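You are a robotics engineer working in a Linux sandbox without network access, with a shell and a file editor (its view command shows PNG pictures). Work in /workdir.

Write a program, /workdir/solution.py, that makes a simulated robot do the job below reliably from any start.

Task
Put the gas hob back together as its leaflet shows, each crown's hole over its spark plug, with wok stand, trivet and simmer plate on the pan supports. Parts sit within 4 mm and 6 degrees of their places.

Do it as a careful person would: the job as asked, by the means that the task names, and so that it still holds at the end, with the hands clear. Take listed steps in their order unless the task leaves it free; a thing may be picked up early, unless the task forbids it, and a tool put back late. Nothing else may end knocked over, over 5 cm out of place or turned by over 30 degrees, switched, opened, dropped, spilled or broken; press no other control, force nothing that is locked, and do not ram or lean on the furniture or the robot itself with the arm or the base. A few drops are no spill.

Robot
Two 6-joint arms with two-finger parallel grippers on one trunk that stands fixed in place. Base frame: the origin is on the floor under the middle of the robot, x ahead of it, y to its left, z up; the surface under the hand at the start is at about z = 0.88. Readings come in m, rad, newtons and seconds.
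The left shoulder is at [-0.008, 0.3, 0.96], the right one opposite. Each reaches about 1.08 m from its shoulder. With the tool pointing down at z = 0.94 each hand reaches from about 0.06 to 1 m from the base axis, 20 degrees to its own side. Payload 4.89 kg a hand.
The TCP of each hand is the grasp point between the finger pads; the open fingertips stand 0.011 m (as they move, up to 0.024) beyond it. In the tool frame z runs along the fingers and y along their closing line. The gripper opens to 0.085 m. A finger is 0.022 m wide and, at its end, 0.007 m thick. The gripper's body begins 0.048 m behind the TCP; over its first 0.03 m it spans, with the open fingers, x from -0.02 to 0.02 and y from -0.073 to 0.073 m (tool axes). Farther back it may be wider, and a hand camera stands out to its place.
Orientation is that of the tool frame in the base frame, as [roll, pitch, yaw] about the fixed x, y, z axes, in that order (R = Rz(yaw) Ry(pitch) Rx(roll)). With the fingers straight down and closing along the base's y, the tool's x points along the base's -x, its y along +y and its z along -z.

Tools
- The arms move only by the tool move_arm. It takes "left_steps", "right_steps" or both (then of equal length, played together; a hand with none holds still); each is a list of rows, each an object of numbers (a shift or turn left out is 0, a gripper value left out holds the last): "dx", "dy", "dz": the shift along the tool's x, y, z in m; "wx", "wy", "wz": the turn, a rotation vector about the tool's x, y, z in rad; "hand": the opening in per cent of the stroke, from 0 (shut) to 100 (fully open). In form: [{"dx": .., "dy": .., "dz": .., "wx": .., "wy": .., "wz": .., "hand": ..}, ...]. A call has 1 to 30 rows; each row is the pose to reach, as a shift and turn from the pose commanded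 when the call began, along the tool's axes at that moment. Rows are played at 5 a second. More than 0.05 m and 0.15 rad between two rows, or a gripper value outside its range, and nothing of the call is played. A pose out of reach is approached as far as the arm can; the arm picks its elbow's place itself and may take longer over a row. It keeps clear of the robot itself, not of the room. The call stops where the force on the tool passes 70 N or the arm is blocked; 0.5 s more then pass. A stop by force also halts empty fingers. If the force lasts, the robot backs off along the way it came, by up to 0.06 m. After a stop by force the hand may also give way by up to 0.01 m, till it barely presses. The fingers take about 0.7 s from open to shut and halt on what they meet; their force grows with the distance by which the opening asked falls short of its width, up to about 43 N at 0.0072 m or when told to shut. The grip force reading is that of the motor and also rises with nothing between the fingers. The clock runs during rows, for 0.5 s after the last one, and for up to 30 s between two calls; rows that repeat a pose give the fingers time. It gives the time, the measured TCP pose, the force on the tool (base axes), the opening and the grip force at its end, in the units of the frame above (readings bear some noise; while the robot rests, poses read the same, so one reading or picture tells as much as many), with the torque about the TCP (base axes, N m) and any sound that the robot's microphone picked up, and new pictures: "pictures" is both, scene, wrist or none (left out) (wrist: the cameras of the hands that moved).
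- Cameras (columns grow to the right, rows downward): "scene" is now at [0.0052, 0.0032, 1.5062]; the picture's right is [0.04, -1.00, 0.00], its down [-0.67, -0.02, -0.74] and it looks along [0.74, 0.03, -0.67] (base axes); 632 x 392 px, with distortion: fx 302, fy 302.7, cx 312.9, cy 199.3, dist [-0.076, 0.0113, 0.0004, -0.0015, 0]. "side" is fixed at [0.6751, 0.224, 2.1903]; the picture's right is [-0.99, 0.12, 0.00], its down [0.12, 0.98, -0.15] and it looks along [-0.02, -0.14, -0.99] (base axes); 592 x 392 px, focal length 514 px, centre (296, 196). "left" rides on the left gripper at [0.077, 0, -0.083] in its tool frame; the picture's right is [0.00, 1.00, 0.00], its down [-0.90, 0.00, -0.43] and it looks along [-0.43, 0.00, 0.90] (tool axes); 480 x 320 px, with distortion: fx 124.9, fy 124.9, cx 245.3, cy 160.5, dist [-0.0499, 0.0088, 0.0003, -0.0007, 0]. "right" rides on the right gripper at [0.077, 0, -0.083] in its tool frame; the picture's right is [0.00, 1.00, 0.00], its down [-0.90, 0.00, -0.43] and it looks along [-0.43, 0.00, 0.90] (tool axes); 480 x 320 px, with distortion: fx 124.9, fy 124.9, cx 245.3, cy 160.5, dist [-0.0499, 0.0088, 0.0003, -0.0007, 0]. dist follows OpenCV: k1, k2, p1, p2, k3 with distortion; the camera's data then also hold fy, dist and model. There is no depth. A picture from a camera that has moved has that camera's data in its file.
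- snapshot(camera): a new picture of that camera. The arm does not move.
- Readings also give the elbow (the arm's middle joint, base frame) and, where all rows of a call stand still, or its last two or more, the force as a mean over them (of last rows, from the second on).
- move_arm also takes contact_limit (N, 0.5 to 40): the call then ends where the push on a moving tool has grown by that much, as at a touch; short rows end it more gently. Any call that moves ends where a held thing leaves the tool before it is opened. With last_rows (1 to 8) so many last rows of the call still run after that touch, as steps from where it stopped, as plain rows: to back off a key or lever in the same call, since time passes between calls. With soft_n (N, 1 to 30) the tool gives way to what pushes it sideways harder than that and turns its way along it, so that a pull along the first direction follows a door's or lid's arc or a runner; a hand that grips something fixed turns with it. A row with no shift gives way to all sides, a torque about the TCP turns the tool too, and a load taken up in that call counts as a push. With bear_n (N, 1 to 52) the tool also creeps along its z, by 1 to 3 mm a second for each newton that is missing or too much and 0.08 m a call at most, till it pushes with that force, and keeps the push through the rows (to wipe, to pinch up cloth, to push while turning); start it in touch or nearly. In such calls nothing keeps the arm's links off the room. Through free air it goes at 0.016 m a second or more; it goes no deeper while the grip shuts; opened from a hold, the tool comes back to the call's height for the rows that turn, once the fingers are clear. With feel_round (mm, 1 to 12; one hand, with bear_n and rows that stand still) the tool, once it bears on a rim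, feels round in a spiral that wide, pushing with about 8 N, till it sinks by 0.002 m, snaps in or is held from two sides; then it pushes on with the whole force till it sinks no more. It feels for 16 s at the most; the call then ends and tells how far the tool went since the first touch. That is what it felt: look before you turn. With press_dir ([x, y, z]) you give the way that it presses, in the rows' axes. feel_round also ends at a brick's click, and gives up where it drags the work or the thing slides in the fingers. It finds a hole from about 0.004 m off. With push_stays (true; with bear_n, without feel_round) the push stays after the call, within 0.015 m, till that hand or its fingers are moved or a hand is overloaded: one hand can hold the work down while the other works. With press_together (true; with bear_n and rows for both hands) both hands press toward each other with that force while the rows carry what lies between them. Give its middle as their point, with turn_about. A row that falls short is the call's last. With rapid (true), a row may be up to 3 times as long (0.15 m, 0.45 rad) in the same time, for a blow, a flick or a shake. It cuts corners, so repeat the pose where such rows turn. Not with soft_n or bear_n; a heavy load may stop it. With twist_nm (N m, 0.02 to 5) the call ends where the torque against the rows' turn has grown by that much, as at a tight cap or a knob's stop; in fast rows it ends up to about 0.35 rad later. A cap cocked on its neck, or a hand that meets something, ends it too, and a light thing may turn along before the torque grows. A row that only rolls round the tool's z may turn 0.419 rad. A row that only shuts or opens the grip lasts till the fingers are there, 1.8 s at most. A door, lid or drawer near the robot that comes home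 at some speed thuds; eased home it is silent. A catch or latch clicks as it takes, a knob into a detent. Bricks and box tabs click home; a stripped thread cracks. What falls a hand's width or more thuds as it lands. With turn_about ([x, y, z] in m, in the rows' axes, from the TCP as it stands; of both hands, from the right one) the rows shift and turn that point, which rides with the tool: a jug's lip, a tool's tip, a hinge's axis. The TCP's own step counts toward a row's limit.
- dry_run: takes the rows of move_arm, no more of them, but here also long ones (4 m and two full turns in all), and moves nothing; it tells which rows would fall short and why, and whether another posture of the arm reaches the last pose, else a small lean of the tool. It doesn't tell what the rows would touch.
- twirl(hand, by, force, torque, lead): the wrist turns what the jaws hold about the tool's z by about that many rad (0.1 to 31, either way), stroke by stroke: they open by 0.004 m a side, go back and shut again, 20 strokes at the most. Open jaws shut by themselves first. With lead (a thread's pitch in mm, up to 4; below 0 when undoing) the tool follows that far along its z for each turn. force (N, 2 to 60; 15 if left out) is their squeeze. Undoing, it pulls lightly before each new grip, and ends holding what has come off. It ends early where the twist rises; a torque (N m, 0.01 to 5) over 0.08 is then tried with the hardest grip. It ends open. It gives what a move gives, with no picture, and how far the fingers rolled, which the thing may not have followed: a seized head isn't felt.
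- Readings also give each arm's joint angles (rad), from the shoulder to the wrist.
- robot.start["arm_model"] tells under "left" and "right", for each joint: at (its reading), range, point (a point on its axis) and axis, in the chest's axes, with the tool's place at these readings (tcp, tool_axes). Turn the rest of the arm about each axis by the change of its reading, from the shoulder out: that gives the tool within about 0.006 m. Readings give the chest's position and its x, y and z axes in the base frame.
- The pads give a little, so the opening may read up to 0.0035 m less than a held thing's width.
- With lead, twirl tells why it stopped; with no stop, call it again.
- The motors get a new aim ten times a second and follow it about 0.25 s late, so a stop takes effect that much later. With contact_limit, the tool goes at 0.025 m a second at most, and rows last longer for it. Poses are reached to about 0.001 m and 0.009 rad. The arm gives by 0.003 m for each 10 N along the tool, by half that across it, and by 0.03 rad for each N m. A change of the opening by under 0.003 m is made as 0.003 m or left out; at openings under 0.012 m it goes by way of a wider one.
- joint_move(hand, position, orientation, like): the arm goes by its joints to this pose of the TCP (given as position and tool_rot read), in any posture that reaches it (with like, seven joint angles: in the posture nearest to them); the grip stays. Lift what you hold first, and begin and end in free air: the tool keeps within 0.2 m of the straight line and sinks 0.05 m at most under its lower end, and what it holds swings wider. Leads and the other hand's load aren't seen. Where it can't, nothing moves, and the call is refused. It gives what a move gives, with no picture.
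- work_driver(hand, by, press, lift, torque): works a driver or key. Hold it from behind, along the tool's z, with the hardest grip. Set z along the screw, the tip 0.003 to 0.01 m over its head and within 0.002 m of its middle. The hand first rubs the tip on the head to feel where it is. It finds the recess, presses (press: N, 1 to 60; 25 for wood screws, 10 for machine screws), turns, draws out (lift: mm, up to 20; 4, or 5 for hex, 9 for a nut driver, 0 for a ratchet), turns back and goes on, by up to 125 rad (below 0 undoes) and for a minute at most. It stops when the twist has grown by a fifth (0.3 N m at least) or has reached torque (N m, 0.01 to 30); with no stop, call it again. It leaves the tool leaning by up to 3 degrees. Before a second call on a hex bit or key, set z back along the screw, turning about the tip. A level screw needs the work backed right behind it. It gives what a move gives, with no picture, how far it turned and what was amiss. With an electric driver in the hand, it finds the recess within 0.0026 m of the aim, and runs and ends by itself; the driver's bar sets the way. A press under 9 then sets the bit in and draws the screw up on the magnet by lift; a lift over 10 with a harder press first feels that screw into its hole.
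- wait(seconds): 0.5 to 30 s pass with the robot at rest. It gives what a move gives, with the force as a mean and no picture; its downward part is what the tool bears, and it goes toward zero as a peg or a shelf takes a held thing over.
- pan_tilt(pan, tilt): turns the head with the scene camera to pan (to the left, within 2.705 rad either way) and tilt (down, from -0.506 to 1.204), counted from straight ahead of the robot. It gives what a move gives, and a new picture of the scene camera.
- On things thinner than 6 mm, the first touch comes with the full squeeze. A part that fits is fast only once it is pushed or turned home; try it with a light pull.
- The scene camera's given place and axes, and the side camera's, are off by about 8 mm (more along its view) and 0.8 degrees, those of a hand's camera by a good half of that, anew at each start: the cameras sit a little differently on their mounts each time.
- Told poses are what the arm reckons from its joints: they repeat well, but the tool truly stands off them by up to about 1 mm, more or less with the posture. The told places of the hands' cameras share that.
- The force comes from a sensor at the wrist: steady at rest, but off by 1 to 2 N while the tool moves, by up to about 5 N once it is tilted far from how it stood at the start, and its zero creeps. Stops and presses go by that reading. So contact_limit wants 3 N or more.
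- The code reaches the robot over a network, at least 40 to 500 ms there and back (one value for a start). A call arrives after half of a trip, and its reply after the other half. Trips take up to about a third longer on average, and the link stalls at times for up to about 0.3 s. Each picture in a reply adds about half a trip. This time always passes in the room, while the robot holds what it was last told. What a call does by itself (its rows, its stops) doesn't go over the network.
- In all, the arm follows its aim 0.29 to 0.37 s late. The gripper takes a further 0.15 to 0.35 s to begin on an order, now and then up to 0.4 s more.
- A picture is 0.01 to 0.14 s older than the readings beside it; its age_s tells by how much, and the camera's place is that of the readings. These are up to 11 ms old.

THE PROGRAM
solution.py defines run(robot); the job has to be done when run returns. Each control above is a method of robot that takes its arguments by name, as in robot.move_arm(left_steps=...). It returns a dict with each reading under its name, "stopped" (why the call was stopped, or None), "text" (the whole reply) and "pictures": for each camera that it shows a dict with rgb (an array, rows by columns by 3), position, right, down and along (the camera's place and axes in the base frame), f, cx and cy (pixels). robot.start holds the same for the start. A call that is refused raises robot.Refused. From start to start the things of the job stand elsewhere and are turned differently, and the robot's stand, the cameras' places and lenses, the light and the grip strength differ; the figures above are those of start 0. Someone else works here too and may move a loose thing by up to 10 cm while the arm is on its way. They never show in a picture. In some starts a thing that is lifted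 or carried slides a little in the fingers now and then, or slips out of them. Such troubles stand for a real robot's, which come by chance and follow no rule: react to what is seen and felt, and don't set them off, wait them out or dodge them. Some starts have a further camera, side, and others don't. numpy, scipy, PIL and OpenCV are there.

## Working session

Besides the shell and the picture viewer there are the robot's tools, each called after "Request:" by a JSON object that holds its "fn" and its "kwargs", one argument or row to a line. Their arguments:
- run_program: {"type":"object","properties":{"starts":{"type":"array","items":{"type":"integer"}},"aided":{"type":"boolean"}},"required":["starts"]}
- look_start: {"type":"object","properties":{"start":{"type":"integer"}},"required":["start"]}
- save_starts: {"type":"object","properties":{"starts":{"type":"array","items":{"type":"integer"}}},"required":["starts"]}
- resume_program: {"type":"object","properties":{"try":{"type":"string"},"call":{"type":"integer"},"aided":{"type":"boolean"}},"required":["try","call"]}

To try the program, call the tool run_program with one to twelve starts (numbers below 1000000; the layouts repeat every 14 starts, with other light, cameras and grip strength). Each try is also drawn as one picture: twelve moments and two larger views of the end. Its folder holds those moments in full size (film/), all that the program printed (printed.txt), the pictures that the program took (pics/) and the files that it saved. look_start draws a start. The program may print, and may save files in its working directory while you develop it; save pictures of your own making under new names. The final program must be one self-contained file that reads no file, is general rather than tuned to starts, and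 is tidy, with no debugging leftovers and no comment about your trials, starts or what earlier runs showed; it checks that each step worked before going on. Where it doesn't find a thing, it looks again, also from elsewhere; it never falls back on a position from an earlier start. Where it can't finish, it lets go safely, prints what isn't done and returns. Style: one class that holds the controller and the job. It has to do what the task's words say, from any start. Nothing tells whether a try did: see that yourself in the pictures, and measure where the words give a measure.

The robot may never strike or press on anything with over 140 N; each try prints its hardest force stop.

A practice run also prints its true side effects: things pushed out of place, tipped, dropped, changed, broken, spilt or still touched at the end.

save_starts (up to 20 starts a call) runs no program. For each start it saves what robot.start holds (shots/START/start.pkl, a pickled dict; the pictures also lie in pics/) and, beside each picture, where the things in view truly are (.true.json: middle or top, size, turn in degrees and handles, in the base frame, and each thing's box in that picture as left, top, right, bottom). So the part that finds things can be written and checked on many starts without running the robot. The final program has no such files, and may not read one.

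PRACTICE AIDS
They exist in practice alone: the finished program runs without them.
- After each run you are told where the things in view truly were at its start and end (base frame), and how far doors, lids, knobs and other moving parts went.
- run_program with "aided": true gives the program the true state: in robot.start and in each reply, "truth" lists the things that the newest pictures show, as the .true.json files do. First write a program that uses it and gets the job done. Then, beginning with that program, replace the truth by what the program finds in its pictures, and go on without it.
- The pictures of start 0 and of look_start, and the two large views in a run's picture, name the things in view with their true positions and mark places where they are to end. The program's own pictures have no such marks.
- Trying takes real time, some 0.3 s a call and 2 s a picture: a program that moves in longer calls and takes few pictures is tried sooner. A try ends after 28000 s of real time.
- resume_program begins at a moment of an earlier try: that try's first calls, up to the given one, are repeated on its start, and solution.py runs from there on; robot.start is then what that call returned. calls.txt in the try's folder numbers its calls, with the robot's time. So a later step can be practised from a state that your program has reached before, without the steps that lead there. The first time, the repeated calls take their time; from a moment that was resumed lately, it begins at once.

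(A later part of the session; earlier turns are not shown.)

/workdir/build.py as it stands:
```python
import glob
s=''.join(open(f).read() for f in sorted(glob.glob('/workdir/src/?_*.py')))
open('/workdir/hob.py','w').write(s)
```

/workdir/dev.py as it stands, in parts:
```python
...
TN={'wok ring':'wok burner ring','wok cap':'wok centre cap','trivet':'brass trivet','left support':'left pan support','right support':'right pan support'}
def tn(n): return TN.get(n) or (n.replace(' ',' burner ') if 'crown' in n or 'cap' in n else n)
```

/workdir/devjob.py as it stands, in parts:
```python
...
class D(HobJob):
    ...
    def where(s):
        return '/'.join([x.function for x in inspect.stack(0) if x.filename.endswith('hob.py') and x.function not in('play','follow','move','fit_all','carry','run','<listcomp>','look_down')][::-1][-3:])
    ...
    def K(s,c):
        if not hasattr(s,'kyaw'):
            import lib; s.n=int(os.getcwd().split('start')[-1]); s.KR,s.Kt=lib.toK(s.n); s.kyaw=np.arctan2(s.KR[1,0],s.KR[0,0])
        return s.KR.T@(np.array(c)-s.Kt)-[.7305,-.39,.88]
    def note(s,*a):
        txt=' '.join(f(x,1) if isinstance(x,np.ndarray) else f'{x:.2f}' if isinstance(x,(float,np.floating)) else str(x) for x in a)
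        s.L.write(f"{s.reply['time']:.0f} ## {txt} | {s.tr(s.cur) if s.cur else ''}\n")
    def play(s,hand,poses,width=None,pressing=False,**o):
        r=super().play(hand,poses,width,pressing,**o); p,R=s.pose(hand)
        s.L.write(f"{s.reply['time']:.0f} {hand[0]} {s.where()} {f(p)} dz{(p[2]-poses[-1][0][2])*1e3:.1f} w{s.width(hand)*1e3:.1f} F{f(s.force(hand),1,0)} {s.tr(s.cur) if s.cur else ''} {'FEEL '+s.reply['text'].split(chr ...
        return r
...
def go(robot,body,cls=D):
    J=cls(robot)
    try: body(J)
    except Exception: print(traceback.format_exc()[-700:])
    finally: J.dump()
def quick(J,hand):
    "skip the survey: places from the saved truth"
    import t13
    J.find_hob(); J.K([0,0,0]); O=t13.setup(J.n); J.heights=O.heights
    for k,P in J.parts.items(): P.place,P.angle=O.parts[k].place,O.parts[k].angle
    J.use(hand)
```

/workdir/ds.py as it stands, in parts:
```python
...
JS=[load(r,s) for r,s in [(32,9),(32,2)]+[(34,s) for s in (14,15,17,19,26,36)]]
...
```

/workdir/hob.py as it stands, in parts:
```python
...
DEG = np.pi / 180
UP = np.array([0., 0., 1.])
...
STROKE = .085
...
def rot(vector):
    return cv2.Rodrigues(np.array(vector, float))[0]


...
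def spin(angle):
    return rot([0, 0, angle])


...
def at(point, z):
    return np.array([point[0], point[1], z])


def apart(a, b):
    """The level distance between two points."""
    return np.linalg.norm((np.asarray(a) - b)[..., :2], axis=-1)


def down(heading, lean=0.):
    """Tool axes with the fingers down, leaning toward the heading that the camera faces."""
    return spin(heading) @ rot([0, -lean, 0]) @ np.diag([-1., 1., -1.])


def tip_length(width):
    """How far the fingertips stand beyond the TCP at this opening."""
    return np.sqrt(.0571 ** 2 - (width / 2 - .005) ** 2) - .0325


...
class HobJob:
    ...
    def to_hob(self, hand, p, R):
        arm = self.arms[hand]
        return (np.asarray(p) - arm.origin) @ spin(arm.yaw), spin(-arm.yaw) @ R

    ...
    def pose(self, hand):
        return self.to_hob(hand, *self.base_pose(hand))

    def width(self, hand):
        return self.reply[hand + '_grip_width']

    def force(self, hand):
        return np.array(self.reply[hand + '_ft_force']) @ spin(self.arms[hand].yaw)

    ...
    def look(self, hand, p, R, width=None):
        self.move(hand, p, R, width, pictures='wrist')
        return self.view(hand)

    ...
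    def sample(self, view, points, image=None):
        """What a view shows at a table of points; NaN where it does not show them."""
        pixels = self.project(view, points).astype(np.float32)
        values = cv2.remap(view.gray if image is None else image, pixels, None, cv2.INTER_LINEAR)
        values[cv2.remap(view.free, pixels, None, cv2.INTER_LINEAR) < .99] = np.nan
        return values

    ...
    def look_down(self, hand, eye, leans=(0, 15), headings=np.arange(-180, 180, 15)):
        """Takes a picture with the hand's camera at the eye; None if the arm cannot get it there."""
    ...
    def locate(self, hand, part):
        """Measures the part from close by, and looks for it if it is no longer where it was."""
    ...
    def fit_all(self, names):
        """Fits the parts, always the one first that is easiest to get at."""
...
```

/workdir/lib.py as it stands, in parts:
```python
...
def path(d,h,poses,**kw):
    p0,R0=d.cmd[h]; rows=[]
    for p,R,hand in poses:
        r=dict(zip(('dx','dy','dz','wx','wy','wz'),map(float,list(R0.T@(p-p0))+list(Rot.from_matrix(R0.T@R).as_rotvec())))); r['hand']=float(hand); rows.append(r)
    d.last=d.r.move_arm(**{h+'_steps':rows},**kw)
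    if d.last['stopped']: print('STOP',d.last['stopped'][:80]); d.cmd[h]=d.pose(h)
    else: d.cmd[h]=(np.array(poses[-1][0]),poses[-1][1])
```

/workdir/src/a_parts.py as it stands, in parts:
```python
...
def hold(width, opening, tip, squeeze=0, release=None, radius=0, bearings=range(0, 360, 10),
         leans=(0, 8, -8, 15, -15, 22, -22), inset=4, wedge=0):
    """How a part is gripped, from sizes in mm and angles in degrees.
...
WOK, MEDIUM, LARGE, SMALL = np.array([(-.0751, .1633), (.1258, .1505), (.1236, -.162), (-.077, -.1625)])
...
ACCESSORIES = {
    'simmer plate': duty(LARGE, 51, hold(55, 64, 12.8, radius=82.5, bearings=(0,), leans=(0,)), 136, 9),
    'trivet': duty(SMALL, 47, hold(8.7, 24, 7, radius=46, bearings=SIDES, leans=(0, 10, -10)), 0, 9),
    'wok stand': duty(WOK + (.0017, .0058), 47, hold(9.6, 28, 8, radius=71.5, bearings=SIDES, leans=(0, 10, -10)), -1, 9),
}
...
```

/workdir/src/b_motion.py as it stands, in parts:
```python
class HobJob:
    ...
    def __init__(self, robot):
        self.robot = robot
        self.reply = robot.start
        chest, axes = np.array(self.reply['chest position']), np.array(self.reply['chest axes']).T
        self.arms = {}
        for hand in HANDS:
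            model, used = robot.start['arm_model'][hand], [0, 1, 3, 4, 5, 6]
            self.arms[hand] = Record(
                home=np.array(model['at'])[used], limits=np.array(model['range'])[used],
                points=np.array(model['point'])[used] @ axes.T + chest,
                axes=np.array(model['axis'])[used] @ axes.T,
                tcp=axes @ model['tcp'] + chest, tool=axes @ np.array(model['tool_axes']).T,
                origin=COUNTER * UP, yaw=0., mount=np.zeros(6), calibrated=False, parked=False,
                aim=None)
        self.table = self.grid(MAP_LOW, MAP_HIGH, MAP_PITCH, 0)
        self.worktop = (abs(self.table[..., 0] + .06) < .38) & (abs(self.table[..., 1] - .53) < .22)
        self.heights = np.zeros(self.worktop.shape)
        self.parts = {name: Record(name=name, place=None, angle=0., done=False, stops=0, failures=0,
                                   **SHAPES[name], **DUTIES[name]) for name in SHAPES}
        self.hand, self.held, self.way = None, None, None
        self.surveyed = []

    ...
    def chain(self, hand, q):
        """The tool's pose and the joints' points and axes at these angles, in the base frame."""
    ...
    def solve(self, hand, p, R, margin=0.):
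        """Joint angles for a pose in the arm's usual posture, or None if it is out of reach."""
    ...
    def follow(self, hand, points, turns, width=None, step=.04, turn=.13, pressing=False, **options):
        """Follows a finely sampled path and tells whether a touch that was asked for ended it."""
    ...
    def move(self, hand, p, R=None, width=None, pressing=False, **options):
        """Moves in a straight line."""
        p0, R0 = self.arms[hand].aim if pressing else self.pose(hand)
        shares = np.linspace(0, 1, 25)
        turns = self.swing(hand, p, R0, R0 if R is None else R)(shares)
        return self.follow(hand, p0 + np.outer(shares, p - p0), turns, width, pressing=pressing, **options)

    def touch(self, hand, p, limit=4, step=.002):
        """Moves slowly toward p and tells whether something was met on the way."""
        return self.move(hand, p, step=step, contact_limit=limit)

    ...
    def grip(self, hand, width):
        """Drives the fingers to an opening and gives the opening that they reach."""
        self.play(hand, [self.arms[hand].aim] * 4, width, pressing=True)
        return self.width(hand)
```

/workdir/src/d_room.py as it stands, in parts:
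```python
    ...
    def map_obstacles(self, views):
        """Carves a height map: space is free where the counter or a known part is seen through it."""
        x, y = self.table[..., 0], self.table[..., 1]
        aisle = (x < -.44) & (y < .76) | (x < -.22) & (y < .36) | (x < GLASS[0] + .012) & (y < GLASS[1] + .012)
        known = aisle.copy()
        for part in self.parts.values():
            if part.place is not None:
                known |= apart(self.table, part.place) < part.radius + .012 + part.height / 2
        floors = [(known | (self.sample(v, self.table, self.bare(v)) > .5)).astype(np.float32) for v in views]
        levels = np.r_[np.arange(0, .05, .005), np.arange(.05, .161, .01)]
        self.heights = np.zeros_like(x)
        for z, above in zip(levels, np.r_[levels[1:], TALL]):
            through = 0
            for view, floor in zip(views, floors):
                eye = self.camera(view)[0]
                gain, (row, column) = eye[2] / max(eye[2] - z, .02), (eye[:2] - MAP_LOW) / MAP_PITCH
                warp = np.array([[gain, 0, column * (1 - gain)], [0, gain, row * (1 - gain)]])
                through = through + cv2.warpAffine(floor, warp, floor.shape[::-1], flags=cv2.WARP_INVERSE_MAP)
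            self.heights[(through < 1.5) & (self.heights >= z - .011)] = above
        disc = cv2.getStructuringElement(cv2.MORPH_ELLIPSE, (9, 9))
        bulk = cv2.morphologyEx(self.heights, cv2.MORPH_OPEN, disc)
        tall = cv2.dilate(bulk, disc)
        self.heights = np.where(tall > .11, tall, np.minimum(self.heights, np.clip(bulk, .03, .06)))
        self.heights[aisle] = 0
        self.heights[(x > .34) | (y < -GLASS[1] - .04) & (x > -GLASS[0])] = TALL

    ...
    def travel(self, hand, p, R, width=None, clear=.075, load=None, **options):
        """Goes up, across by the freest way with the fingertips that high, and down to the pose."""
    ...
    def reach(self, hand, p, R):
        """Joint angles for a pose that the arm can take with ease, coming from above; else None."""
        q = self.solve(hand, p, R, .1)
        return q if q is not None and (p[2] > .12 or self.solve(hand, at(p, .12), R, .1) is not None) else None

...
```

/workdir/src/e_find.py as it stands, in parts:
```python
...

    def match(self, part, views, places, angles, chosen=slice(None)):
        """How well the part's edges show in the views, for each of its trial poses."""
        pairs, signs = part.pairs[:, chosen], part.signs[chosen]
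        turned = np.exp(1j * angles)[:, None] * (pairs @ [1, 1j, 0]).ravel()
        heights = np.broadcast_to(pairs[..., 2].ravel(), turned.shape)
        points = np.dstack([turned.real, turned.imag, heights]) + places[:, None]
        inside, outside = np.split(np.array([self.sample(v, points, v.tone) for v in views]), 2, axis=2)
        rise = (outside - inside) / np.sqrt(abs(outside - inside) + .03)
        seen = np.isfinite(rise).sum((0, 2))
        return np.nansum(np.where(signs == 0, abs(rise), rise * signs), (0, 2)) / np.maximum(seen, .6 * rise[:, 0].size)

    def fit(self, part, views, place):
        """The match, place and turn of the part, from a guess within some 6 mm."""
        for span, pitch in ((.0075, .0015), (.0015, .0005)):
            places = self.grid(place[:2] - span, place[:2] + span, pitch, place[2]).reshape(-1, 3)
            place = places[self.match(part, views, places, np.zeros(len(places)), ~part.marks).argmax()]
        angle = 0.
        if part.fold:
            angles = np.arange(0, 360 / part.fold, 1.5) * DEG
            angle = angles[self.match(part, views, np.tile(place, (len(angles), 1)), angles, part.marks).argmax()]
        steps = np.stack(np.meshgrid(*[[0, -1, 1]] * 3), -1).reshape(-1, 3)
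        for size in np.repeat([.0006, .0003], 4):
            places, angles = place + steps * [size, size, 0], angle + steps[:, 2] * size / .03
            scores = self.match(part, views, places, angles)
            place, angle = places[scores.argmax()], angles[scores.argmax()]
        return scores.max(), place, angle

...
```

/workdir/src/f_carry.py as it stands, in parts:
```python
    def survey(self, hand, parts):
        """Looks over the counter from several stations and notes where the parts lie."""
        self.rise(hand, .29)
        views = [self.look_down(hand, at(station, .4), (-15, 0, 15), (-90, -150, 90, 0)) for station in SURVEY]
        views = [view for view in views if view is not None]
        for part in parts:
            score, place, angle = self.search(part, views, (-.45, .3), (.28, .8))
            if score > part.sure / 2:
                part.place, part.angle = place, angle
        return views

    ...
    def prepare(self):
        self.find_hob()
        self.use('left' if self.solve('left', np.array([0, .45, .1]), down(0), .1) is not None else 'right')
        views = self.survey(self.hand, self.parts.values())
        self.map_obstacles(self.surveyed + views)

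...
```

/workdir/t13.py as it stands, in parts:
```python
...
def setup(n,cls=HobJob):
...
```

```bash
cd /workdir && cat >> src/a_parts.py <<'E'
THERMOCOUPLES = (SMALL + (.021, -.018), MEDIUM + (.025, -.028), LARGE + (.034, -.033))

# The pan supports: half their length and width between the bars' middles, and where they belong.
FRAME = np.array([.1975, .134])
CROSSBAR = .017
SUPPORTS = {
    'left pan support': dict(goal=np.array([.0242, .1205, .016]), goal_angle=-DEG, handle=.005,
                             pinch=(np.array([CROSSBAR, .005, -.007]), -90 * DEG)),
    'right pan support': dict(goal=np.array([.023, -.1623, .016]), goal_angle=0., handle=.024,
                              pinch=(np.array([-.004, 0, .022]), 0.)),
}

E
cat > src/h_supports.py <<'E'

    # ------------------------------------------------------------------ the pan supports

    @staticmethod
    def frame_pairs():
        """Points on and beside the bars of a support's frame, in its own axes."""
        bars = [((x, y, 0), (side, 0, 0)) for x in (-FRAME[0], CROSSBAR)
                for y in np.linspace(-.12, .12, 13) for side in (1, -1)]
        bars += [((x, y, 0), (0, side, 0)) for y in (-FRAME[1], FRAME[1])
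                 for x in np.linspace(-.19, .15, 15) for side in (1, -1)]
        points, outward = np.array(bars).transpose(1, 0, 2)
        return np.vstack([points + .003 * outward, points + .008 * outward])

    def fit_leaning(self, views, y):
        """The match, the middle of the top bar and the lean of a support that stands near y."""
        pairs = self.frame_pairs() + [FRAME[0], 0, 0]

        def tops(trials):
            return np.c_[trials[:, :2], .008 + 2 * FRAME[0] * np.cos(trials[:, 2])]

        def scores(trials):
            turns = Rotation.from_euler('yz', trials[:, 2:] + [np.pi / 2, 0]).as_matrix()
            return self.contrast(views, tops(trials)[:, None] + pairs @ turns.transpose(0, 2, 1), np.ones(len(pairs) // 2))

        trials = np.array(list(product(np.arange(.28, .4, .007), y + np.arange(-.1, .1, .004), np.array([8, 14, 20]) * DEG, [0])))
        best, steps = trials[scores(trials).argmax()], np.array(list(product((0, -1, 1), repeat=4)))
        for size in np.repeat([.003, .0015, .0007], 5):
            trials = best + size * steps * [1, 1, 4, 6]
            best = trials[scores(trials).argmax()]
        return scores(best[None])[0], tops(best[None])[0], best[2]

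    def swing_path(self, top, lean, side):
        """The tool's path that lets a support down like a lid; its top bar rolls between the pads."""
        slope = np.linspace(np.pi / 2 + lean, 3 * DEG, 41)
        pitch = lean + (np.pi / 2 - lean) * np.clip((62 * DEG - slope) / (57 * DEG), 0, 1)
        turns = np.array([down(0, np.pi / 2 - angle) @ spin(side * np.pi / 2) for angle in pitch])
        rays = np.c_[-np.cos(slope), 0 * slope, np.sin(slope)]
        low = np.maximum(np.cos(slope), 0)[:, None]
        bars = top - .39 * rays[0] + (.39 + .012 * low) * rays + .008 * low * UP
        return bars - .008 * turns[:, :, 2], turns

    def lower_support(self, hand, support):
        """Takes a leaning support by its top bar and lays it down on the hob."""
        y = support.goal[1]
        for side in (-1, 1):
            points, turns = self.swing_path(np.array([.335, y, .39]), 14 * DEG, side)
            if all(self.solve(hand, p, R, .1) is not None for p, R in zip(points[::5], turns[::5])):
                break
        else:
            raise RuntimeError(f'the {hand} arm cannot swing the {support.name}')
        self.travel(hand, np.array([0, y, .24]), turns[26], .04, clear=.12)
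        views = [self.look(hand, np.array([x, y, z]), turns[0]) for x, z in ((.14, .35), (.22, .41))]
        score, top, lean = self.fit_leaning(views, y)
        self.note('leaning', score, top * 1e3, lean / DEG)
        if score < .2:
            raise RuntimeError(f'the {support.name} does not lean on the wall')
        points, turns = self.swing_path(top + [0, support.handle, 0], lean, side)
        self.move(hand, points[0] - .04 * turns[0][:, 2], turns[0])
        self.touch(hand, points[0], step=.005)
        if not .007 < self.grip(hand, 0) < .015:
            raise RuntimeError(f'the fingers missed the {support.name}')
        support.place = np.array([top[0] - 2 * FRAME[0] * np.sin(lean) - FRAME[0], top[1], support.goal[2]])
        self.follow(hand, points, Rotation.from_matrix(turns), step=.02, turn=.07)
        self.touch(hand, at(points[-1], .01), 18)
        self.grip(hand, .022)
        self.rise(hand, .1, .02)

    def shift_support(self, hand, support, goal):
        """Lifts a lying support by a bar near its middle and sets it down at the goal."""
        point, heading = support.pinch
        point = point + UP * tip_length(.009)
        p, R = support.place + spin(support.angle) @ point, down(heading + support.angle)
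        if self.reach(hand, p, R) is None:
            R = spin(np.pi) @ R
        self.travel(hand, p + .05 * UP, R, .036, clear=.08)
        self.touch(hand, p, 5, .005)
        if not .005 < self.grip(hand, 0) < .012:
            raise RuntimeError(f'the fingers missed the {support.name}')
        q, turned = goal + spin(support.goal_angle) @ point, spin(support.goal_angle - support.angle) @ R
        self.move(hand, p + .012 * UP, R, step=.003)
        self.move(hand, q + .012 * UP, turned, step=.003, turn=.01, pressing=True)
        self.move(hand, q - .003 * UP, turned, step=.003, pressing=True)
        self.grip(hand, .03)
        self.rise(hand, .1, .02)
        support.place, support.angle = goal, support.goal_angle
E
python - <<'E'
s=open('/workdir/src/e_find.py').read()
a=s.index("    def match("); b=s.index("    def fit(")
s=s[:a]+'''    def contrast(self, views, points, signs):
        """How well edges show in the views. A row of points holds their insides, then their outsides."""
        inside, outside = np.split(np.array([self.sample(v, points, v.tone) for v in views]), 2, axis=2)
        rise = (outside - inside) / np.sqrt(abs(outside - inside) + .03)
        seen = np.maximum(np.isfinite(rise).sum((0, 2)), .6 * rise[:, 0].size)
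        return np.nansum(np.where(signs == 0, abs(rise), rise * signs), (0, 2)) / seen

    def match(self, part, views, places, angles, chosen=slice(None)):
        """How well the part's edges show in the views, for each of its trial poses."""
        pairs = part.pairs[:, chosen].reshape(-1, 3)
        turned = np.exp(1j * angles)[:, None] * (pairs @ [1, 1j, 0])
        points = np.dstack([turned.real, turned.imag, np.broadcast_to(pairs[:, 2], turned.shape)])
        return self.contrast(views, points + places[:, None], part.signs[chosen])

'''+s[b:]
open('/workdir/src/e_find.py','w').write(s)
s=open('/workdir/src/b_motion.py').read()
s=s.replace("        self.hand, self.held","        self.supports = [Record(name=name, place=None, angle=0., done=False, **SUPPORTS[name]) for name in SUPPORTS]\n        self.hand, self.held")
open('/workdir/src/b_motion.py','w').write(s)
s=open('/workdir/src/d_room.py').read()
s=s.replace("        for part in self.parts.values():\n            if part is not without","        for probe in THERMOCOUPLES:\n            heights[apart(self.table, at(probe, 0)) < .006] = .026\n        for part in self.parts.values():\n            if part is not without")
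open('/workdir/src/d_room.py','w').write(s)
s=open('/workdir/src/f_carry.py').read()
s=s.replace("        self.rise(hand, .29)\n","").replace("        views = self.survey(self.hand","        self.rise(self.hand, .29)\n        views = self.survey(self.hand")
open('/workdir/src/f_carry.py','w').write(s)
s=open('/workdir/dev.py').read()
s=s.replace("if 'crown' in n or 'cap' in n else n","if 'crown' in n or n.endswith('cap') else n")
open('/workdir/dev.py','w').write(s)
E
python build.py; cat > t11.py <<'E'
from ds import *
import time
for J in JS[:2]:
    V=[v for k,v in J.V.items() if k.startswith('sup')]
    t=time.time()
    for W,y in((V[:2],.12),(V[2:],-.162)):
        if W: print(J.fit_leaning(W,y),J.fit_leaning(W[:1],y))
    print(time.time()-t)
import t13,mock
for n in (0,2,9):
    J=t13.setup(n); J.view=lambda h:1; J.note=lambda *a:0; J.hand='right'; J.grip=lambda h,w:.009
    J.fit_leaning=lambda V,y:(1,np.array([.336,.11 if y>0 else -.171,.3915]),14*DEG)
    for S in J.supports:
        J.lower_support('right',S); J.shift_support('right',S,S.goal)
    low=min(J.chain(h,q)[2][3:,2].min() for h,p,R,q in J.robot.log); hi=max(J.chain(h,q)[2][3:,2].max() for h,p,R,q in J.robot.log[30:]); print(n,J.robot.t,low,hi)
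E
python t11.py
```

```text
(np.float64(0.566041843034327), array([0.3338, 0.1105, 0.391 ]), np.float64(0.24754609527920615)) (np.float64(0.6176719033392146), array([0.3353, 0.1113, 0.391 ]), np.float64(0.24754609527920615))
(np.float64(0.6827001702607586), array([ 0.3338, -0.1718,  0.3912]), np.float64(0.24474609527920616)) (np.float64(0.7501934983275146), array([ 0.3345, -0.1715,  0.3913]), np.float64(0.24434609527920614))
0.394345760345459
(np.float64(0.5872662490084102), array([0.3352, 0.1095, 0.3907]), np.float64(0.24994609527920614)) (np.float64(0.6318835968053654), array([0.336 , 0.1105, 0.3907]), np.float64(0.25034609527920615))
(np.float64(0.6313499448200067), array([ 0.3338, -0.1725,  0.391 ]), np.float64(0.24754609527920615)) (np.float64(0.6684058757170158), array([ 0.3352, -0.1722,  0.391 ]), np.float64(0.24714609527920614))
0.2958219051361084
0 91.6 1.0319940662845997 1.3243692675654295Traceback (most recent call last):
  File "/workdir/t11.py", line 14, in <module>
    J.lower_support('right',S); J.shift_support('right',S,S.goal)
    ~~~~~~~~~~~~~~~^^^^^^^^^^^
  File "/workdir/hob.py", line 1014, in lower_support
    raise RuntimeError(f'the {hand} arm cannot swing the {support.name}')
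RuntimeError: the right arm cannot swing the left pan support
```

```bash
cd /workdir && cat > t11.py <<'E'
import t13
from mock import *
for n in (0,2,9):
    J=t13.setup(n)
    for y in (.115,-.147):
      for side in(-1,1):
        P,T=J.swing_path(np.array([.335,y,.39]),14*DEG,side); Q=[J.solve('right',p,R) for p,R in zip(P[::5],T[::5])]
        print(n,y,side,[None if q is None else (round(float(q[2]),2),round(float(q[5]),1)) for q in Q])
print(J.arms['right'].limits.T,J.arms['right'].home)
E
python t11.py
```

```text
0 0.115 -1 [(0.52, -1.6), (1.01, -1.6), (1.36, -1.6), (1.66, -1.6), (1.85, -1.6), (1.94, -1.6), (1.97, -1.5), (1.96, -1.5), (1.94, -1.5)]
0 0.115 1 [(0.52, 1.6), (1.01, 1.6), (1.36, 1.6), (1.66, 1.6), (1.85, 1.6), (1.94, 1.6), (1.97, 1.6), (1.96, 1.6), (1.94, 1.6)]
0 -0.147 -1 [(0.58, -1.7), (1.04, -1.7), (1.39, -1.7), (1.69, -1.7), (1.88, -1.8), (1.96, -2.0), (1.98, -2.1), (1.98, -2.1), (1.96, -2.1)]
0 -0.147 1 [(0.58, 1.5), (1.04, 1.5), (1.39, 1.5), (1.69, 1.4), (1.88, 1.3), (1.96, 1.2), (1.98, 1.1), (1.98, 1.1), (1.96, 1.1)]
2 0.115 -1 [None, (0.77, -1.5), (1.16, -1.5), (1.47, -1.5), (1.67, -1.4), (1.76, -1.3), (1.8, -1.3), (1.79, -1.3), (1.77, -1.3)]
2 0.115 1 [None, (0.77, 1.6), (1.16, 1.6), (1.47, 1.6), (1.67, 1.7), (1.76, 1.8), (1.8, 1.9), (1.79, 1.9), (1.77, 1.9)]
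2 -0.147 -1 [(0.63, -1.6), (1.08, -1.6), (1.42, -1.6), (1.72, -1.6), (1.91, -1.7), (1.99, -1.7), (2.02, -1.8), (2.01, -1.8), (1.99, -1.8)]
2 -0.147 1 [(0.63, 1.5), (1.08, 1.5), (1.42, 1.5), (1.72, 1.5), (1.91, 1.5), (1.99, 1.4), (2.02, 1.4), (2.01, 1.4), (1.99, 1.4)]
9 0.115 -1 [(1.53, -1.6), (1.75, -1.5), (1.96, -1.5), (2.17, -1.5), (2.28, -1.5), (2.3, -1.4), (2.32, -1.4), (2.36, -1.4), (2.41, -1.4)]
9 0.115 1 [(1.53, 1.6), (1.75, 1.6), (1.96, 1.6), (2.17, 1.6), (2.28, 1.7), (2.3, 1.7), (2.32, 1.7), (2.36, 1.7), (2.41, 1.7)]
9 -0.147 -1 [(1.61, -1.7), (1.83, -1.7), (2.05, -1.7), (2.27, -1.8), (2.36, -2.1), (2.31, -2.5), (2.33, -2.6), (2.41, -2.5), (2.49, -2.3)]
9 -0.147 1 [(1.61, 1.5), (1.83, 1.4), (2.05, 1.4), (2.27, 1.3), (2.36, 1.0), (2.31, 0.7), (2.33, 0.6), (2.41, 0.7), (2.49, 0.8)]
[[-2.9671 -1.6581  0.0349 -1.1519 -2.9671 -3.0543]
 [ 2.9671  1.9548  2.8623  4.7648  2.9671  3.0543]] [-0.5988 -0.5189  1.6532  1.1353  1.5706 -0.599 ]
```

```bash
cd /workdir && cat > t11.py <<'E'
import t13
from mock import *
J=t13.setup(2)
for y in (.115,.10,.08):
    for pitch in (25,20,14,7,0,-7):
        R=down(0,np.pi/2-pitch*DEG)@spin(-np.pi/2); q=J.solve('right',np.array([.336,y,.3915])-.008*R[:,2],R,-.1); print(y,pitch,None if q is None else q[2].round(2),end=' | ')
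    print()
E
python t11.py
```

```text
0.115 25 None | 0.115 20 None | 0.115 14 None | 0.115 7 None | 0.115 0 None | 0.115 -7 None | 
0.1 25 None | 0.1 20 None | 0.1 14 None | 0.1 7 None | 0.1 0 None | 0.1 -7 None | 
0.08 25 None | 0.08 20 None | 0.08 14 None | 0.08 7 0.15 | 0.08 0 0.09 | 0.08 -7 None | 
```

```bash
cd /workdir && cat > t11.py <<'E'
import t13
from mock import *
J=t13.setup(2)
for y in (.115,.09,.06):
  for pitch in (14,5):
    print(y,pitch,end=': ')
    for yaw in (0,10,20,30):
        R=down(yaw*DEG,np.pi/2-pitch*DEG)@spin(-np.pi/2); q=J.solve('right',np.array([.336,y,.3915])-.008*R[:,2],R,-.1); print(yaw,None if q is None else q[2].round(2),end=' | ')
    print()
E
python t11.py
```

```text
0.115 14: 0 None | 10 None | 20 None | 30 None | 
0.115 5: 0 None | 10 0.11 | 20 0.17 | 30 None | 
0.09 14: 0 None | 10 0.2 | 20 0.22 | 30 None | 
0.09 5: 0 None | 10 0.29 | 20 0.29 | 30 0.06 | 
0.06 14: 0 0.2 | 10 0.34 | 20 0.34 | 30 0.17 | 
0.06 5: 0 0.28 | 10 0.4 | 20 0.38 | 30 0.23 | 
```

```bash
cd /workdir && python - <<'E'
s=open('/workdir/src/h_supports.py').read()
s=s.replace('''    def swing_path(self, top, lean, side):''','''    def swing_path(self, hand, top, lean, side):''')
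s=s.replace('''        pitch = lean + (np.pi / 2 - lean) * np.clip((62 * DEG - slope) / (57 * DEG), 0, 1)
        turns = np.array([down(0, np.pi / 2 - angle) @ spin(side * np.pi / 2) for angle in pitch])
''','''        x, y, _ = top - self.to_hob(hand, self.arms[hand].points[0], np.eye(3))[0]
        headings = np.interp(slope, [75 * DEG, 95 * DEG], [0, .8 * np.arctan2(y, x)])
        leans = np.interp(slope, [5 * DEG, 62 * DEG], [0, 83 * DEG])
        turns = np.array([down(*angles) @ spin(side * np.pi / 2) for angles in zip(headings, leans)])
''')
s=s.replace("self.swing_path(np.array([.335, y, .39]), 14 * DEG, side)","self.swing_path(hand, np.array([.335, y + support.handle - .01, .39]), 14 * DEG, side)").replace("self.swing_path(top + [0","self.swing_path(hand, top + [0")
s=s.replace("self.look(hand, np.array([x, y, z]), turns[0]) for x, z in ((.14, .35), (.22, .41))","self.look(hand, np.array([x, y + support.handle, z]), turns[0]) for x, z in ((.14, .35), (.2, .4))")
open('/workdir/src/h_supports.py','w').write(s)
s=open('/workdir/src/a_parts.py').read()
s=s.replace("handle=.005","handle=-.045")
open('/workdir/src/a_parts.py','w').write(s)
E
python build.py; cat > t11.py <<'E'
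import t13
from mock import *
for n in (0,2,9):
    J=t13.setup(n); J.view=lambda h:1; J.note=lambda *a:0; J.hand='right'; J.grip=lambda h,w:.009
    J.fit_leaning=lambda V,y:(1,np.array([.336,.11 if y>0 else -.171,.3915]),14*DEG)
    for S in J.supports:
        J.lower_support('right',S); J.shift_support('right',S,S.goal)
    low=min(J.chain(h,q)[2][3:,2].min() for h,p,R,q in J.robot.log); hi=max(J.chain(h,q)[2][3:,2].max() for h,p,R,q in J.robot.log[30:]); print(n,J.robot.t,low,hi,min(q[2] for h,p,R,q in J.robot.log))
E
python t11.py
cat > solution.py <<'E'
import sys,os; sys.path.insert(0,'/workdir')
from devjob import *
def sup(J):
    quick(J,'right'); h='right'
    def seen(S):
        for dx,dy in((0,0),(-.1,.0)):
            J.look_down(h,at(S.goal,.26)+[dx,dy,0])
        t={t['name']:t for t in J.reply['truth']}[S.name]; S.place=at(J.K(t['centre']),.016); S.angle=np.radians(t['yaw']+90)-J.kyaw; J.note('lying')
    for S,extra in zip(J.supports,(.006,0)):
        J.cur=S.name; J.lower_support(h,S); J.note('expected',S.place*1e3); seen(S); J.shift_support(h,S,S.goal+[0,extra,0]); seen(S)
    S=J.supports[0]; J.cur=S.name; seen(S); J.shift_support(h,S,S.goal); seen(S)
    J.fit_all(ACCESSORIES)
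def wedge(J):
    quick(J,'left'); h='left'; P=J.parts['large crown']; J.cur=P.name
    def st(tag): J.note(tag,J.pose(h)[0][2]*1e3,J.width(h)*1e3,J.force(h))
    for mode in ('slide','inset','roll','twist','pitch')*3:
        J.locate(h,P); beta=20 if mode=='pitch' else 10; ins=7 if mode=='inset' else 13
        H=hold(85,85,17.4-13*np.tan(beta*DEG)-1,85,bearings=(-90,),leans=(beta,),inset=ins); _,o,R=H.poses[0]; p=P.place+o; R=down(0,beta*DEG)
        J.travel(h,p+.02*UP,R,STROKE,pictures='wrist'); J.move(h,p+.006*UP,R)
        q=p-.023*UP; J.move(h,q,R,step=.004,pressing=True)
        try:
            if mode=='slide': q=q+[.012,0,0]; J.move(h,q,R,step=.003,pressing=True); p=p+[.008,0,0]
            if mode=='roll': J.play(h,[(q,R@rot([a*DEG,0,0])) for a in(2,4,4,0,-4,-4,0,4,4,0,-4,-4,0,0)],pressing=True)
            if mode=='twist': J.play(h,[(q,spin(a*DEG)@R) for a in(4,8,8,0,-8,-8,0,8,8,0,-8,-8,0,0)],pressing=True)
            if mode=='pitch': R=down(0,0); J.move(h,q,R,turn=.05,pressing=True)
            st(mode); z=J.pose(h)[0][2]; J.move(h,at(p,z+.02),R,step=.006,pressing=True)
            ok=J.width(h)>.0856; J.touch(h,at(p,z-.005)); st(f'   ok={ok}'); q=J.pose(h)[0]
            if ok: J.grip(h,.078)
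            J.move(h,q+.02*UP,R,step=.004)
        except RuntimeError as e: J.note(str(e)[:50])
        J.rise(h,.06)
def run(robot): go(robot,sup if os.getcwd().endswith('t0') else wedge)
E
```

```text
0 92.2 1.0319940662845997 1.3018751231127963 0.6078989020634715
2 92.0 1.0320988302687955 1.3018163764500108 0.384425417372058
9 91.2 1.0319950227626138 1.3019281304419865 1.6174221733164507
```

Request:
{"fn": "run_program", "kwargs": {
  "starts": [0,2],
  "aided": true
}}

```text
start 0: the program ran to its end; ended at 326 s after 111 calls; force stops 0; side effects: none; picture: runs/037_start0/film.png
truly, at the start (base frame, m): medium burner crown middle [0.909, 0.172, 0.889], turned 86.0 degrees; medium burner cap middle [0.809, -0.062, 0.882], turned -90.0 degrees; wok burner crown middle [0.665, 0.255, 0.891], turned -98.0 degrees; wok centre cap middle [0.613, 0.06, 0.882], turned -90.0 degrees; wok burner ring middle [0.615, -0.028, 0.883], turned -90.0 degrees; large burner crown middle [0.795, 0.094, 0.889], turned -153.0 degrees; large burner cap middle [0.738, -0.013, 0.882], turned -90.0 degrees; small burner crown middle [0.536, 0.148, 0.89], turned -10.0 degrees; small burner cap middle [0.839, -0.002, 0.882], turned -90.0 degrees; left pan support middle [1.031, -0.28, 1.077], turned -89.0 degrees; right pan support middle [1.031, -0.56, 1.078], turned -90.0 degrees; wok stand middle [0.4, 0.252, 0.901], turned -77.0 degrees; brass trivet middle [0.454, 0.015, 0.888], turned -93.0 degrees; simmer plate middle [0.364, 0.103, 0.89], turned 133.0 degrees
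truly, at the end (base frame, m): medium burner crown middle [0.909, 0.172, 0.889], turned 86.0 degrees; medium burner cap middle [0.809, -0.062, 0.882], turned -90.0 degrees; wok burner crown middle [0.665, 0.255, 0.891], turned -98.0 degrees; wok centre cap middle [0.613, 0.06, 0.882], turned -90.0 degrees; wok burner ring middle [0.615, -0.028, 0.883], turned -90.0 degrees; large burner crown middle [0.795, 0.094, 0.889], turned -153.0 degrees; large burner cap middle [0.738, -0.013, 0.882], turned -90.0 degrees; small burner crown middle [0.536, 0.148, 0.89], turned -10.0 degrees; small burner cap middle [0.839, -0.002, 0.882], turned -90.0 degrees; left pan support middle [0.756, -0.27, 0.909], turned -91.0 degrees; right pan support middle [0.753, -0.551, 0.907], turned -90.0 degrees; wok stand middle [0.658, -0.221, 0.947], turned -91.0 degrees; brass trivet middle [0.654, -0.551, 0.933], turned -90.0 degrees; simmer plate middle [0.849, -0.546, 0.94], turned -89.0 degrees; kettle lid middle [0.78, -0.849, 1.095], turned to -0.0 degrees (shut 0.0, open 82.0); kettle middle [0.761, -0.87, 0.994], turned -130.0 degrees
truly, parts that move: medium burner knob turns from 0 (shut) to 270 (open) degrees: 0 at the start, 0 to 0 on the way, 0 at the end; wok burner knob turns from 0 (shut) to 270 (open) degrees: 0 at the start, 0 to 0 on the way, 0 at the end; top pan unit pan drawer slides from 0 (shut) to 475 (open) mm: 0 at the start, 0 to 0 on the way, 0 at the end; large burner knob turns from 0 (shut) to 270 (open) degrees: 0 at the start, 0 to 0 on the way, 0 at the end; small burner knob turns from 0 (shut) to 270 (open) degrees: 0 at the start, 0 to 0 on the way, 0 at the end; gas cock turns from 90 (shut) to 0 (open) degrees: 90 at the start, 90 to 90 on the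 way, 90 at the end; kettle lid turns from 0 (shut) to 82 (open) degrees: -0 at the start, -0 to -0 on the way, -0 at the end

start 2: the program ran to its end; ended at 393 s after 157 calls; force stops 0; side effects: none; picture: runs/037_start2/film.png
truly, at the start (base frame, m): medium burner crown middle [0.91, 0.338, 0.889], turned -175.0 degrees; medium burner cap middle [0.827, 0.098, 0.882], turned -94.0 degrees; wok burner crown middle [0.65, 0.443, 0.891], turned -89.0 degrees; wok centre cap middle [0.54, 0.42, 0.882], turned 8.0 degrees; wok burner ring middle [0.615, 0.122, 0.883], turned -90.0 degrees; large burner crown middle [0.795, 0.243, 0.889], turned -153.0 degrees; large burner cap middle [0.738, 0.137, 0.882], turned -90.0 degrees; small burner crown middle [0.546, 0.322, 0.89], turned -12.0 degrees; small burner cap middle [0.938, 0.244, 0.882], turned -148.0 degrees; left pan support middle [1.031, -0.13, 1.077], turned -89.0 degrees; right pan support middle [1.031, -0.411, 1.078], turned -90.0 degrees; wok stand middle [0.346, 0.406, 0.901], turned -80.0 degrees; brass trivet middle [0.47, 0.172, 0.888], turned -106.0 degrees; simmer plate middle [0.347, 0.233, 0.89], turned 135.0 degrees; soap bar middle [0.66, 0.293, 0.893], turned -36.0 degrees; medium burner knob middle [0.533, -0.24, 0.896], turned to 0.0 degrees (shut 0.0, open 270.0)
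truly, at the end (base frame, m): medium burner crown middle [0.91, 0.338, 0.889], turned -175.0 degrees; medium burner cap middle [0.827, 0.098, 0.882], turned -94.0 degrees; wok burner crown middle [0.65, 0.443, 0.891], turned -89.0 degrees; wok centre cap middle [0.54, 0.42, 0.882], turned 8.0 degrees; wok burner ring middle [0.615, 0.122, 0.883], turned -90.0 degrees; large burner crown middle [0.832, 0.237, 0.889], turned -146.0 degrees; large burner cap middle [0.738, 0.137, 0.882], turned -90.0 degrees; small burner crown middle [0.546, 0.322, 0.89], turned -12.0 degrees; small burner cap middle [0.938, 0.244, 0.882], turned -148.0 degrees; left pan support middle [1.031, -0.13, 1.077], turned -89.0 degrees; right pan support middle [1.031, -0.411, 1.078], turned -90.0 degrees; wok stand middle [0.346, 0.406, 0.901], turned -80.0 degrees; brass trivet middle [0.47, 0.172, 0.888], turned -106.0 degrees; simmer plate middle [0.347, 0.233, 0.89], turned 135.0 degrees; steel wool scourer middle [0.784, 0.341, 0.896]; glass jar middle [0.954, 0.139, 0.944], turned -90.0 degrees
truly, parts that move: medium burner knob turns from 0 (shut) to 270 (open) degrees: 0 at the start, 0 to 0 on the way, 0 at the end; large burner knob turns from 0 (shut) to 270 (open) degrees: 0 at the start, 0 to 0 on the way, 0 at the end; small burner knob turns from 0 (shut) to 270 (open) degrees: 0 at the start, 0 to 0 on the way, 0 at the end; wok burner knob turns from 0 (shut) to 270 (open) degrees: 0 at the start, 0 to 0 on the way, 0 at the end
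```

```bash
cd /workdir && grep -E '##|support|put/touch|FEEL' runs/037_start0/log.txt | grep -v -E 'travel|look|CARRY' | cut -c1-135; echo; grep '##' runs/037_start2/log.txt | cut -c1-100
```

```text
41 ## cal right 8 0.10 (0.2 1.8 0.3) 0.19 | 
48 ## leaning 0.64 (337.5 109.2 390.1) 14.69 | (300.5 110.0 197.0) y-89 t104
50 r lower_support (290.4 61.1 395.0) dz-1.0 w40.5 F(-1 2 -2) (300.5 110.0 197.0) y-89 t104 
53 r lower_support/touch (329.4 64.0 391.8) dz0.7 w40.5 F(-0 2 -2) (300.5 110.0 197.0) y-89 t104 
56 r lower_support/grip (329.5 64.2 390.1) dz-1.0 w10.8 F(-1 3 -2) (301.5 110.0 197.0) y-88 t104 
60 r lower_support (-24.5 61.1 322.1) dz-3.1 w13.2 F(-1 0 -8) (106.5 102.0 177.0) y-90 t52 
65 r lower_support (-160.8 56.3 44.3) dz-5.6 w9.9 F(-3 -0 -7) (35.5 100.0 43.0) y-89 t4  SHORT
68 r lower_support/touch (-160.7 58.9 30.2) dz20.2 w9.6 F(-4 -1 -5) (35.5 101.0 36.0) y-90 t2 TOUCH
70 r lower_support/grip (-159.9 60.1 30.5) dz0.3 w22.5 F(-0 1 -0) (34.5 101.0 32.0) y-90 t1 
72 r lower_support/rise (-159.7 60.0 99.3) dz-0.7 w22.5 F(0 0 -0) (34.5 101.0 32.0) y-90 t1 
72 ## expected (39.8 109.2 16.0) | (34.5 101.0 32.0) y-90 t1
77 ## lying | (34.5 101.0 32.0) y-90 t1
87 r shift_support/touch (51.5 105.7 33.1) dz-0.5 w36.3 F(1 -0 0) (34.5 101.0 32.0) y-90 t1 
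90 r shift_support/grip (51.2 105.7 33.1) dz-0.5 w8.7 F(-0 0 0) (34.5 101.0 32.0) y-90 t1 
92 r shift_support (51.9 106.3 45.7) dz0.1 w8.7 F(0 -0 -14) (35.5 102.0 45.0) y-90 t1 
95 r shift_support (41.7 131.4 45.5) dz-0.1 w8.7 F(-0 0 -13) (25.5 127.0 44.0) y-91 t1 
97 r shift_support (41.3 131.1 31.2) dz0.6 w8.7 F(1 -0 -12) (24.5 127.0 30.0) y-91 t1 
100 r shift_support/grip (41.7 131.2 30.8) dz0.2 w30.3 F(0 -0 -0) (24.5 127.0 29.0) y-91 t0 
101 r shift_support/rise (41.3 131.0 100.4) dz0.4 w30.3 F(1 -0 -0) (24.5 127.0 29.0) y-91 t0 
106 ## lying | (24.5 127.0 29.0) y-91 t0
117 ## leaning 0.81 (333.7 -172.8 391.6) 13.82 | (300.5 -169.0 198.0) y-91 t104
119 r lower_support (285.9 -144.2 396.7) dz-0.7 w39.9 F(-0 2 -2) (300.5 -169.0 198.0) y-91 t104 
122 r lower_support/touch (325.9 -147.8 393.5) dz0.9 w39.9 F(0 1 -1) (300.5 -169.0 198.0) y-91 t104 
126 r lower_support/grip (326.0 -148.5 392.4) dz-0.2 w10.8 F(-2 0 -4) (300.5 -170.0 198.0) y-92 t104 
130 r lower_support (-25.1 -147.4 321.3) dz-2.3 w13.2 F(-1 2 -7) (109.5 -165.0 177.0) y-88 t52 
135 r lower_support (-157.9 -145.9 46.4) dz-3.5 w10.5 F(-2 -0 -7) (39.5 -168.0 42.0) y-90 t4 
138 r lower_support/touch (-157.9 -147.5 30.3) dz20.3 w9.9 F(0 0 -3) (39.5 -169.0 34.0) y-90 t2 TOUCH
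142 r lower_support/grip (-158.8 -147.9 29.6) dz-0.7 w22.5 F(-1 0 2) (38.5 -169.0 29.0) y-90 t1 
143 r lower_support/rise (-159.4 -147.5 98.9) dz-1.1 w22.5 F(0 1 0) (38.5 -169.0 29.0) y-90 t1 
143 ## expected (41.9 -172.8 16.0) | (38.5 -169.0 29.0) y-90 t1
148 ## lying | (38.5 -169.0 29.0) y-90 t1
156 r shift_support/touch (34.9 -168.6 63.1) dz0.5 w35.7 F(-1 -0 0) (38.5 -169.0 29.0) y-90 t1 
158 r shift_support/grip (34.7 -169.2 63.3) dz0.7 w6.9 F(-0 -2 0) (38.5 -168.0 29.0) y-90 t1 
160 r shift_support (34.7 -168.6 75.1) dz0.5 w6.9 F(0 0 -14) (38.5 -167.0 41.0) y-90 t1 
162 r shift_support (19.7 -162.3 74.2) dz-0.4 w6.9 F(1 0 -15) (23.5 -161.0 40.0) y-90 t1 
165 r shift_support (19.2 -162.4 61.6) dz2.0 w6.9 F(-0 -1 -6) (22.5 -161.0 27.0) y-90 t1 
167 r shift_support/grip (19.1 -162.3 61.6) dz2.0 w30.3 F(-0 0 0) (22.5 -161.0 27.0) y-90 t1 
169 r shift_support/rise (19.2 -161.8 98.1) dz-1.9 w30.3 F(0 1 -0) (22.5 -161.0 27.0) y-90 t1 
173 ## lying | (22.5 -161.0 27.0) y-90 t1
179 ## lying | (24.5 127.0 29.0) y-91 t0
187 r shift_support/touch (41.7 131.9 33.7) dz0.1 w35.7 F(0 -0 1) (24.5 127.0 29.0) y-91 t0 
189 r shift_support/grip (41.3 131.9 33.7) dz0.1 w8.7 F(-1 -0 1) (24.5 127.0 29.0) y-91 t0 
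191 r shift_support (41.8 130.9 46.2) dz0.6 w8.7 F(-1 0 -15) (25.5 126.0 41.0) y-91 t1 
193 r shift_support (41.8 124.8 45.1) dz-0.5 w8.7 F(0 0 -14) (24.5 120.0 40.0) y-91 t1 
195 r shift_support (42.0 124.8 33.8) dz3.2 w8.7 F(1 0 -4) (25.5 120.0 29.0) y-91 t0 
198 r shift_support/grip (41.9 124.9 33.8) dz3.2 w29.7 F(-0 -0 -0) (25.5 120.0 29.0) y-91 t0 
200 r shift_support/rise (41.1 125.1 97.3) dz-2.7 w29.7 F(-0 1 -0) (25.5 120.0 29.0) y-91 t0 
205 ## lying | (25.5 120.0 29.0) y-91 t0
220 ## take right cost 0.00 lean 0.00 seen (-276.2 404.8 0.0) 87.57 to (-77.0 -162.5 47.0) 2.43 | (-276.5 405.0 8.0) y-93 t0
245 r put/touch (-70.6 -116.7 76.8) dz6.2 w8.4 F(-0 -1 -3) (-76.5 -161.0 53.0) y-90 t0 TOUCH
251 ## check trivet 0.30 (0.0 0.7) 0.00 | (-76.5 -161.0 53.0) y-90 t1
265 ## take right cost 0.02 lean 0.00 seen (-329.8 641.8 0.0) 12.93 to (-73.4 169.1 47.0) -13.93 | (-330.5 642.0 21.0) y-77 t0
283 r put/touch (-2.0 158.0 80.5) dz8.7 w8.4 F(-1 0 -6) (-73.5 169.0 68.0) y-90 t1 TOUCH
290 ## check wok stand 0.52 (0.2 -0.3) 0.43 | (-72.5 169.0 67.0) y-91 t0
299 ## take right cost 0.24 lean 0.00 seen (-378.5 493.2 0.0) 358.50 to (123.6 -162.0 51.0) 137.50 | (-366.5 493.0 10.0) y133 t0
319 r put/touch (64.0 -104.7 83.9) dz7.7 w54.9 F(-0 -0 -2) (118.5 -156.0 61.0) y-89 t0 TOUCH
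325 ## check simmer plate 0.29 (3.0 -3.2) -0.07 | (118.5 -156.0 60.0) y-89 t1
325 ## real 328.86 | (118.5 -156.0 60.0) y-89 t1

38 ## cal left 7 0.10 (1.3 0.5 0.9) 0.15 | 
55 ## slide 24.58 86.80 (-13.7 -0.2 38.4) | (73.5 482.0 10.0) y-152 t4
60 ##    ok=False 27.28 85.70 (0.2 -0.0 1.6) | (73.5 483.0 9.0) y-152 t0
73 ## inset 26.98 86.80 (-8.0 2.4 43.5) | (74.5 484.0 9.0) y-152 t0
79 ##    ok=False 28.58 85.70 (0.5 -0.5 1.0) | (74.5 484.0 9.0) y-151 t0
97 ## roll 25.38 86.80 (-5.3 3.8 41.2) | (74.5 483.0 9.0) y-151 t0
102 ##    ok=False 27.68 85.10 (0.2 -0.4 1.4) | (74.5 483.0 9.0) y-150 t1
120 ## twist 24.68 87.20 (0.6 -1.1 37.3) | (76.5 483.0 9.0) y-150 t0
126 ##    ok=True 24.68 87.20 (0.6 -0.2 1.0) | (73.5 483.0 9.0) y-150 t0
144 ## pitch 24.98 87.20 (-1.8 1.3 42.5) | (77.5 480.0 9.0) y-149 t0
150 ##    ok=True 25.28 87.20 (0.6 -0.4 0.4) | (74.5 480.0 9.0) y-149 t0
168 ## slide 24.68 87.20 (-11.5 -0.2 39.1) | (85.5 483.0 9.0) y-148 t0
174 ##    ok=True 24.68 87.20 (0.5 -0.5 0.3) | (82.5 484.0 9.0) y-148 t0
177 ## stopped in row 5 (left hand): the held thing left  | (84.5 485.0 9.0) y-147 t0
188 ## inset 26.38 86.80 (-7.6 1.1 41.4) | (84.5 485.0 9.0) y-147 t0
195 ##    ok=True 26.48 86.80 (0.5 -0.2 0.8) | (83.5 485.0 9.0) y-147 t0
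198 ## stopped in row 4 (left hand): the held thing left  | (85.5 483.0 9.0) y-146 t0
213 ## roll 24.88 86.80 (-7.6 2.8 38.2) | (86.5 483.0 9.0) y-146 t0
219 ##    ok=True 25.08 86.80 (0.2 -0.6 1.1) | (85.5 483.0 9.0) y-146 t0
222 ## stopped in row 4 (left hand): the held thing left  | (87.5 484.0 9.0) y-146 t0
238 ## twist 24.18 87.20 (0.4 -0.3 36.5) | (89.5 483.0 9.0) y-146 t0
244 ##    ok=True 24.38 87.20 (0.4 -0.4 0.9) | (87.5 483.0 9.0) y-145 t0
248 ## stopped in row 4 (left hand): the held thing left  | (89.5 483.0 9.0) y-145 t0
262 ## pitch 25.38 87.20 (-1.5 0.7 41.3) | (89.5 483.0 9.0) y-145 t0
268 ##    ok=True 25.58 87.20 (0.2 -0.0 0.8) | (87.5 483.0 9.0) y-145 t0
285 ## slide 24.78 87.20 (-13.1 -0.7 39.2) | (98.5 478.0 9.0) y-146 t0
291 ##    ok=True 24.88 87.20 (0.3 -0.2 1.1) | (95.5 478.0 9.0) y-146 t0
294 ## stopped in row 5 (left hand): the held thing left  | (97.5 478.0 9.0) y-146 t0
306 ## inset 26.28 86.80 (-7.9 1.5 40.3) | (97.5 478.0 9.0) y-145 t0
312 ##    ok=True 26.18 86.80 (0.7 -0.3 1.3) | (97.5 478.0 9.0) y-145 t0
316 ## stopped in row 4 (left hand): the held thing left  | (99.5 479.0 9.0) y-145 t0
331 ## roll 24.58 87.20 (-5.8 2.6 36.6) | (100.5 479.0 9.0) y-145 t0
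337 ##    ok=True 24.88 87.20 (0.7 -0.6 0.7) | (99.5 479.0 9.0) y-145 t1
341 ## stopped in row 4 (left hand): the held thing left  | (101.5 478.0 9.0) y-145 t0
357 ## twist 24.28 87.20 (-1.4 0.6 36.4) | (104.5 478.0 9.0) y-145 t0
363 ##    ok=True 24.28 87.20 (0.7 -0.5 1.3) | (101.5 478.0 9.0) y-145 t0
367 ## stopped in row 4 (left hand): the held thing left  | (104.5 473.0 9.0) y-147 t0
381 ## pitch 25.08 87.20 (-1.5 2.0 40.8) | (104.5 473.0 9.0) y-146 t0
387 ##    ok=True 25.58 87.20 (1.1 -0.1 0.8) | (100.5 473.0 9.0) y-146 t1
393 ## real 503.05 | (101.5 477.0 9.0) y-146 t0
```

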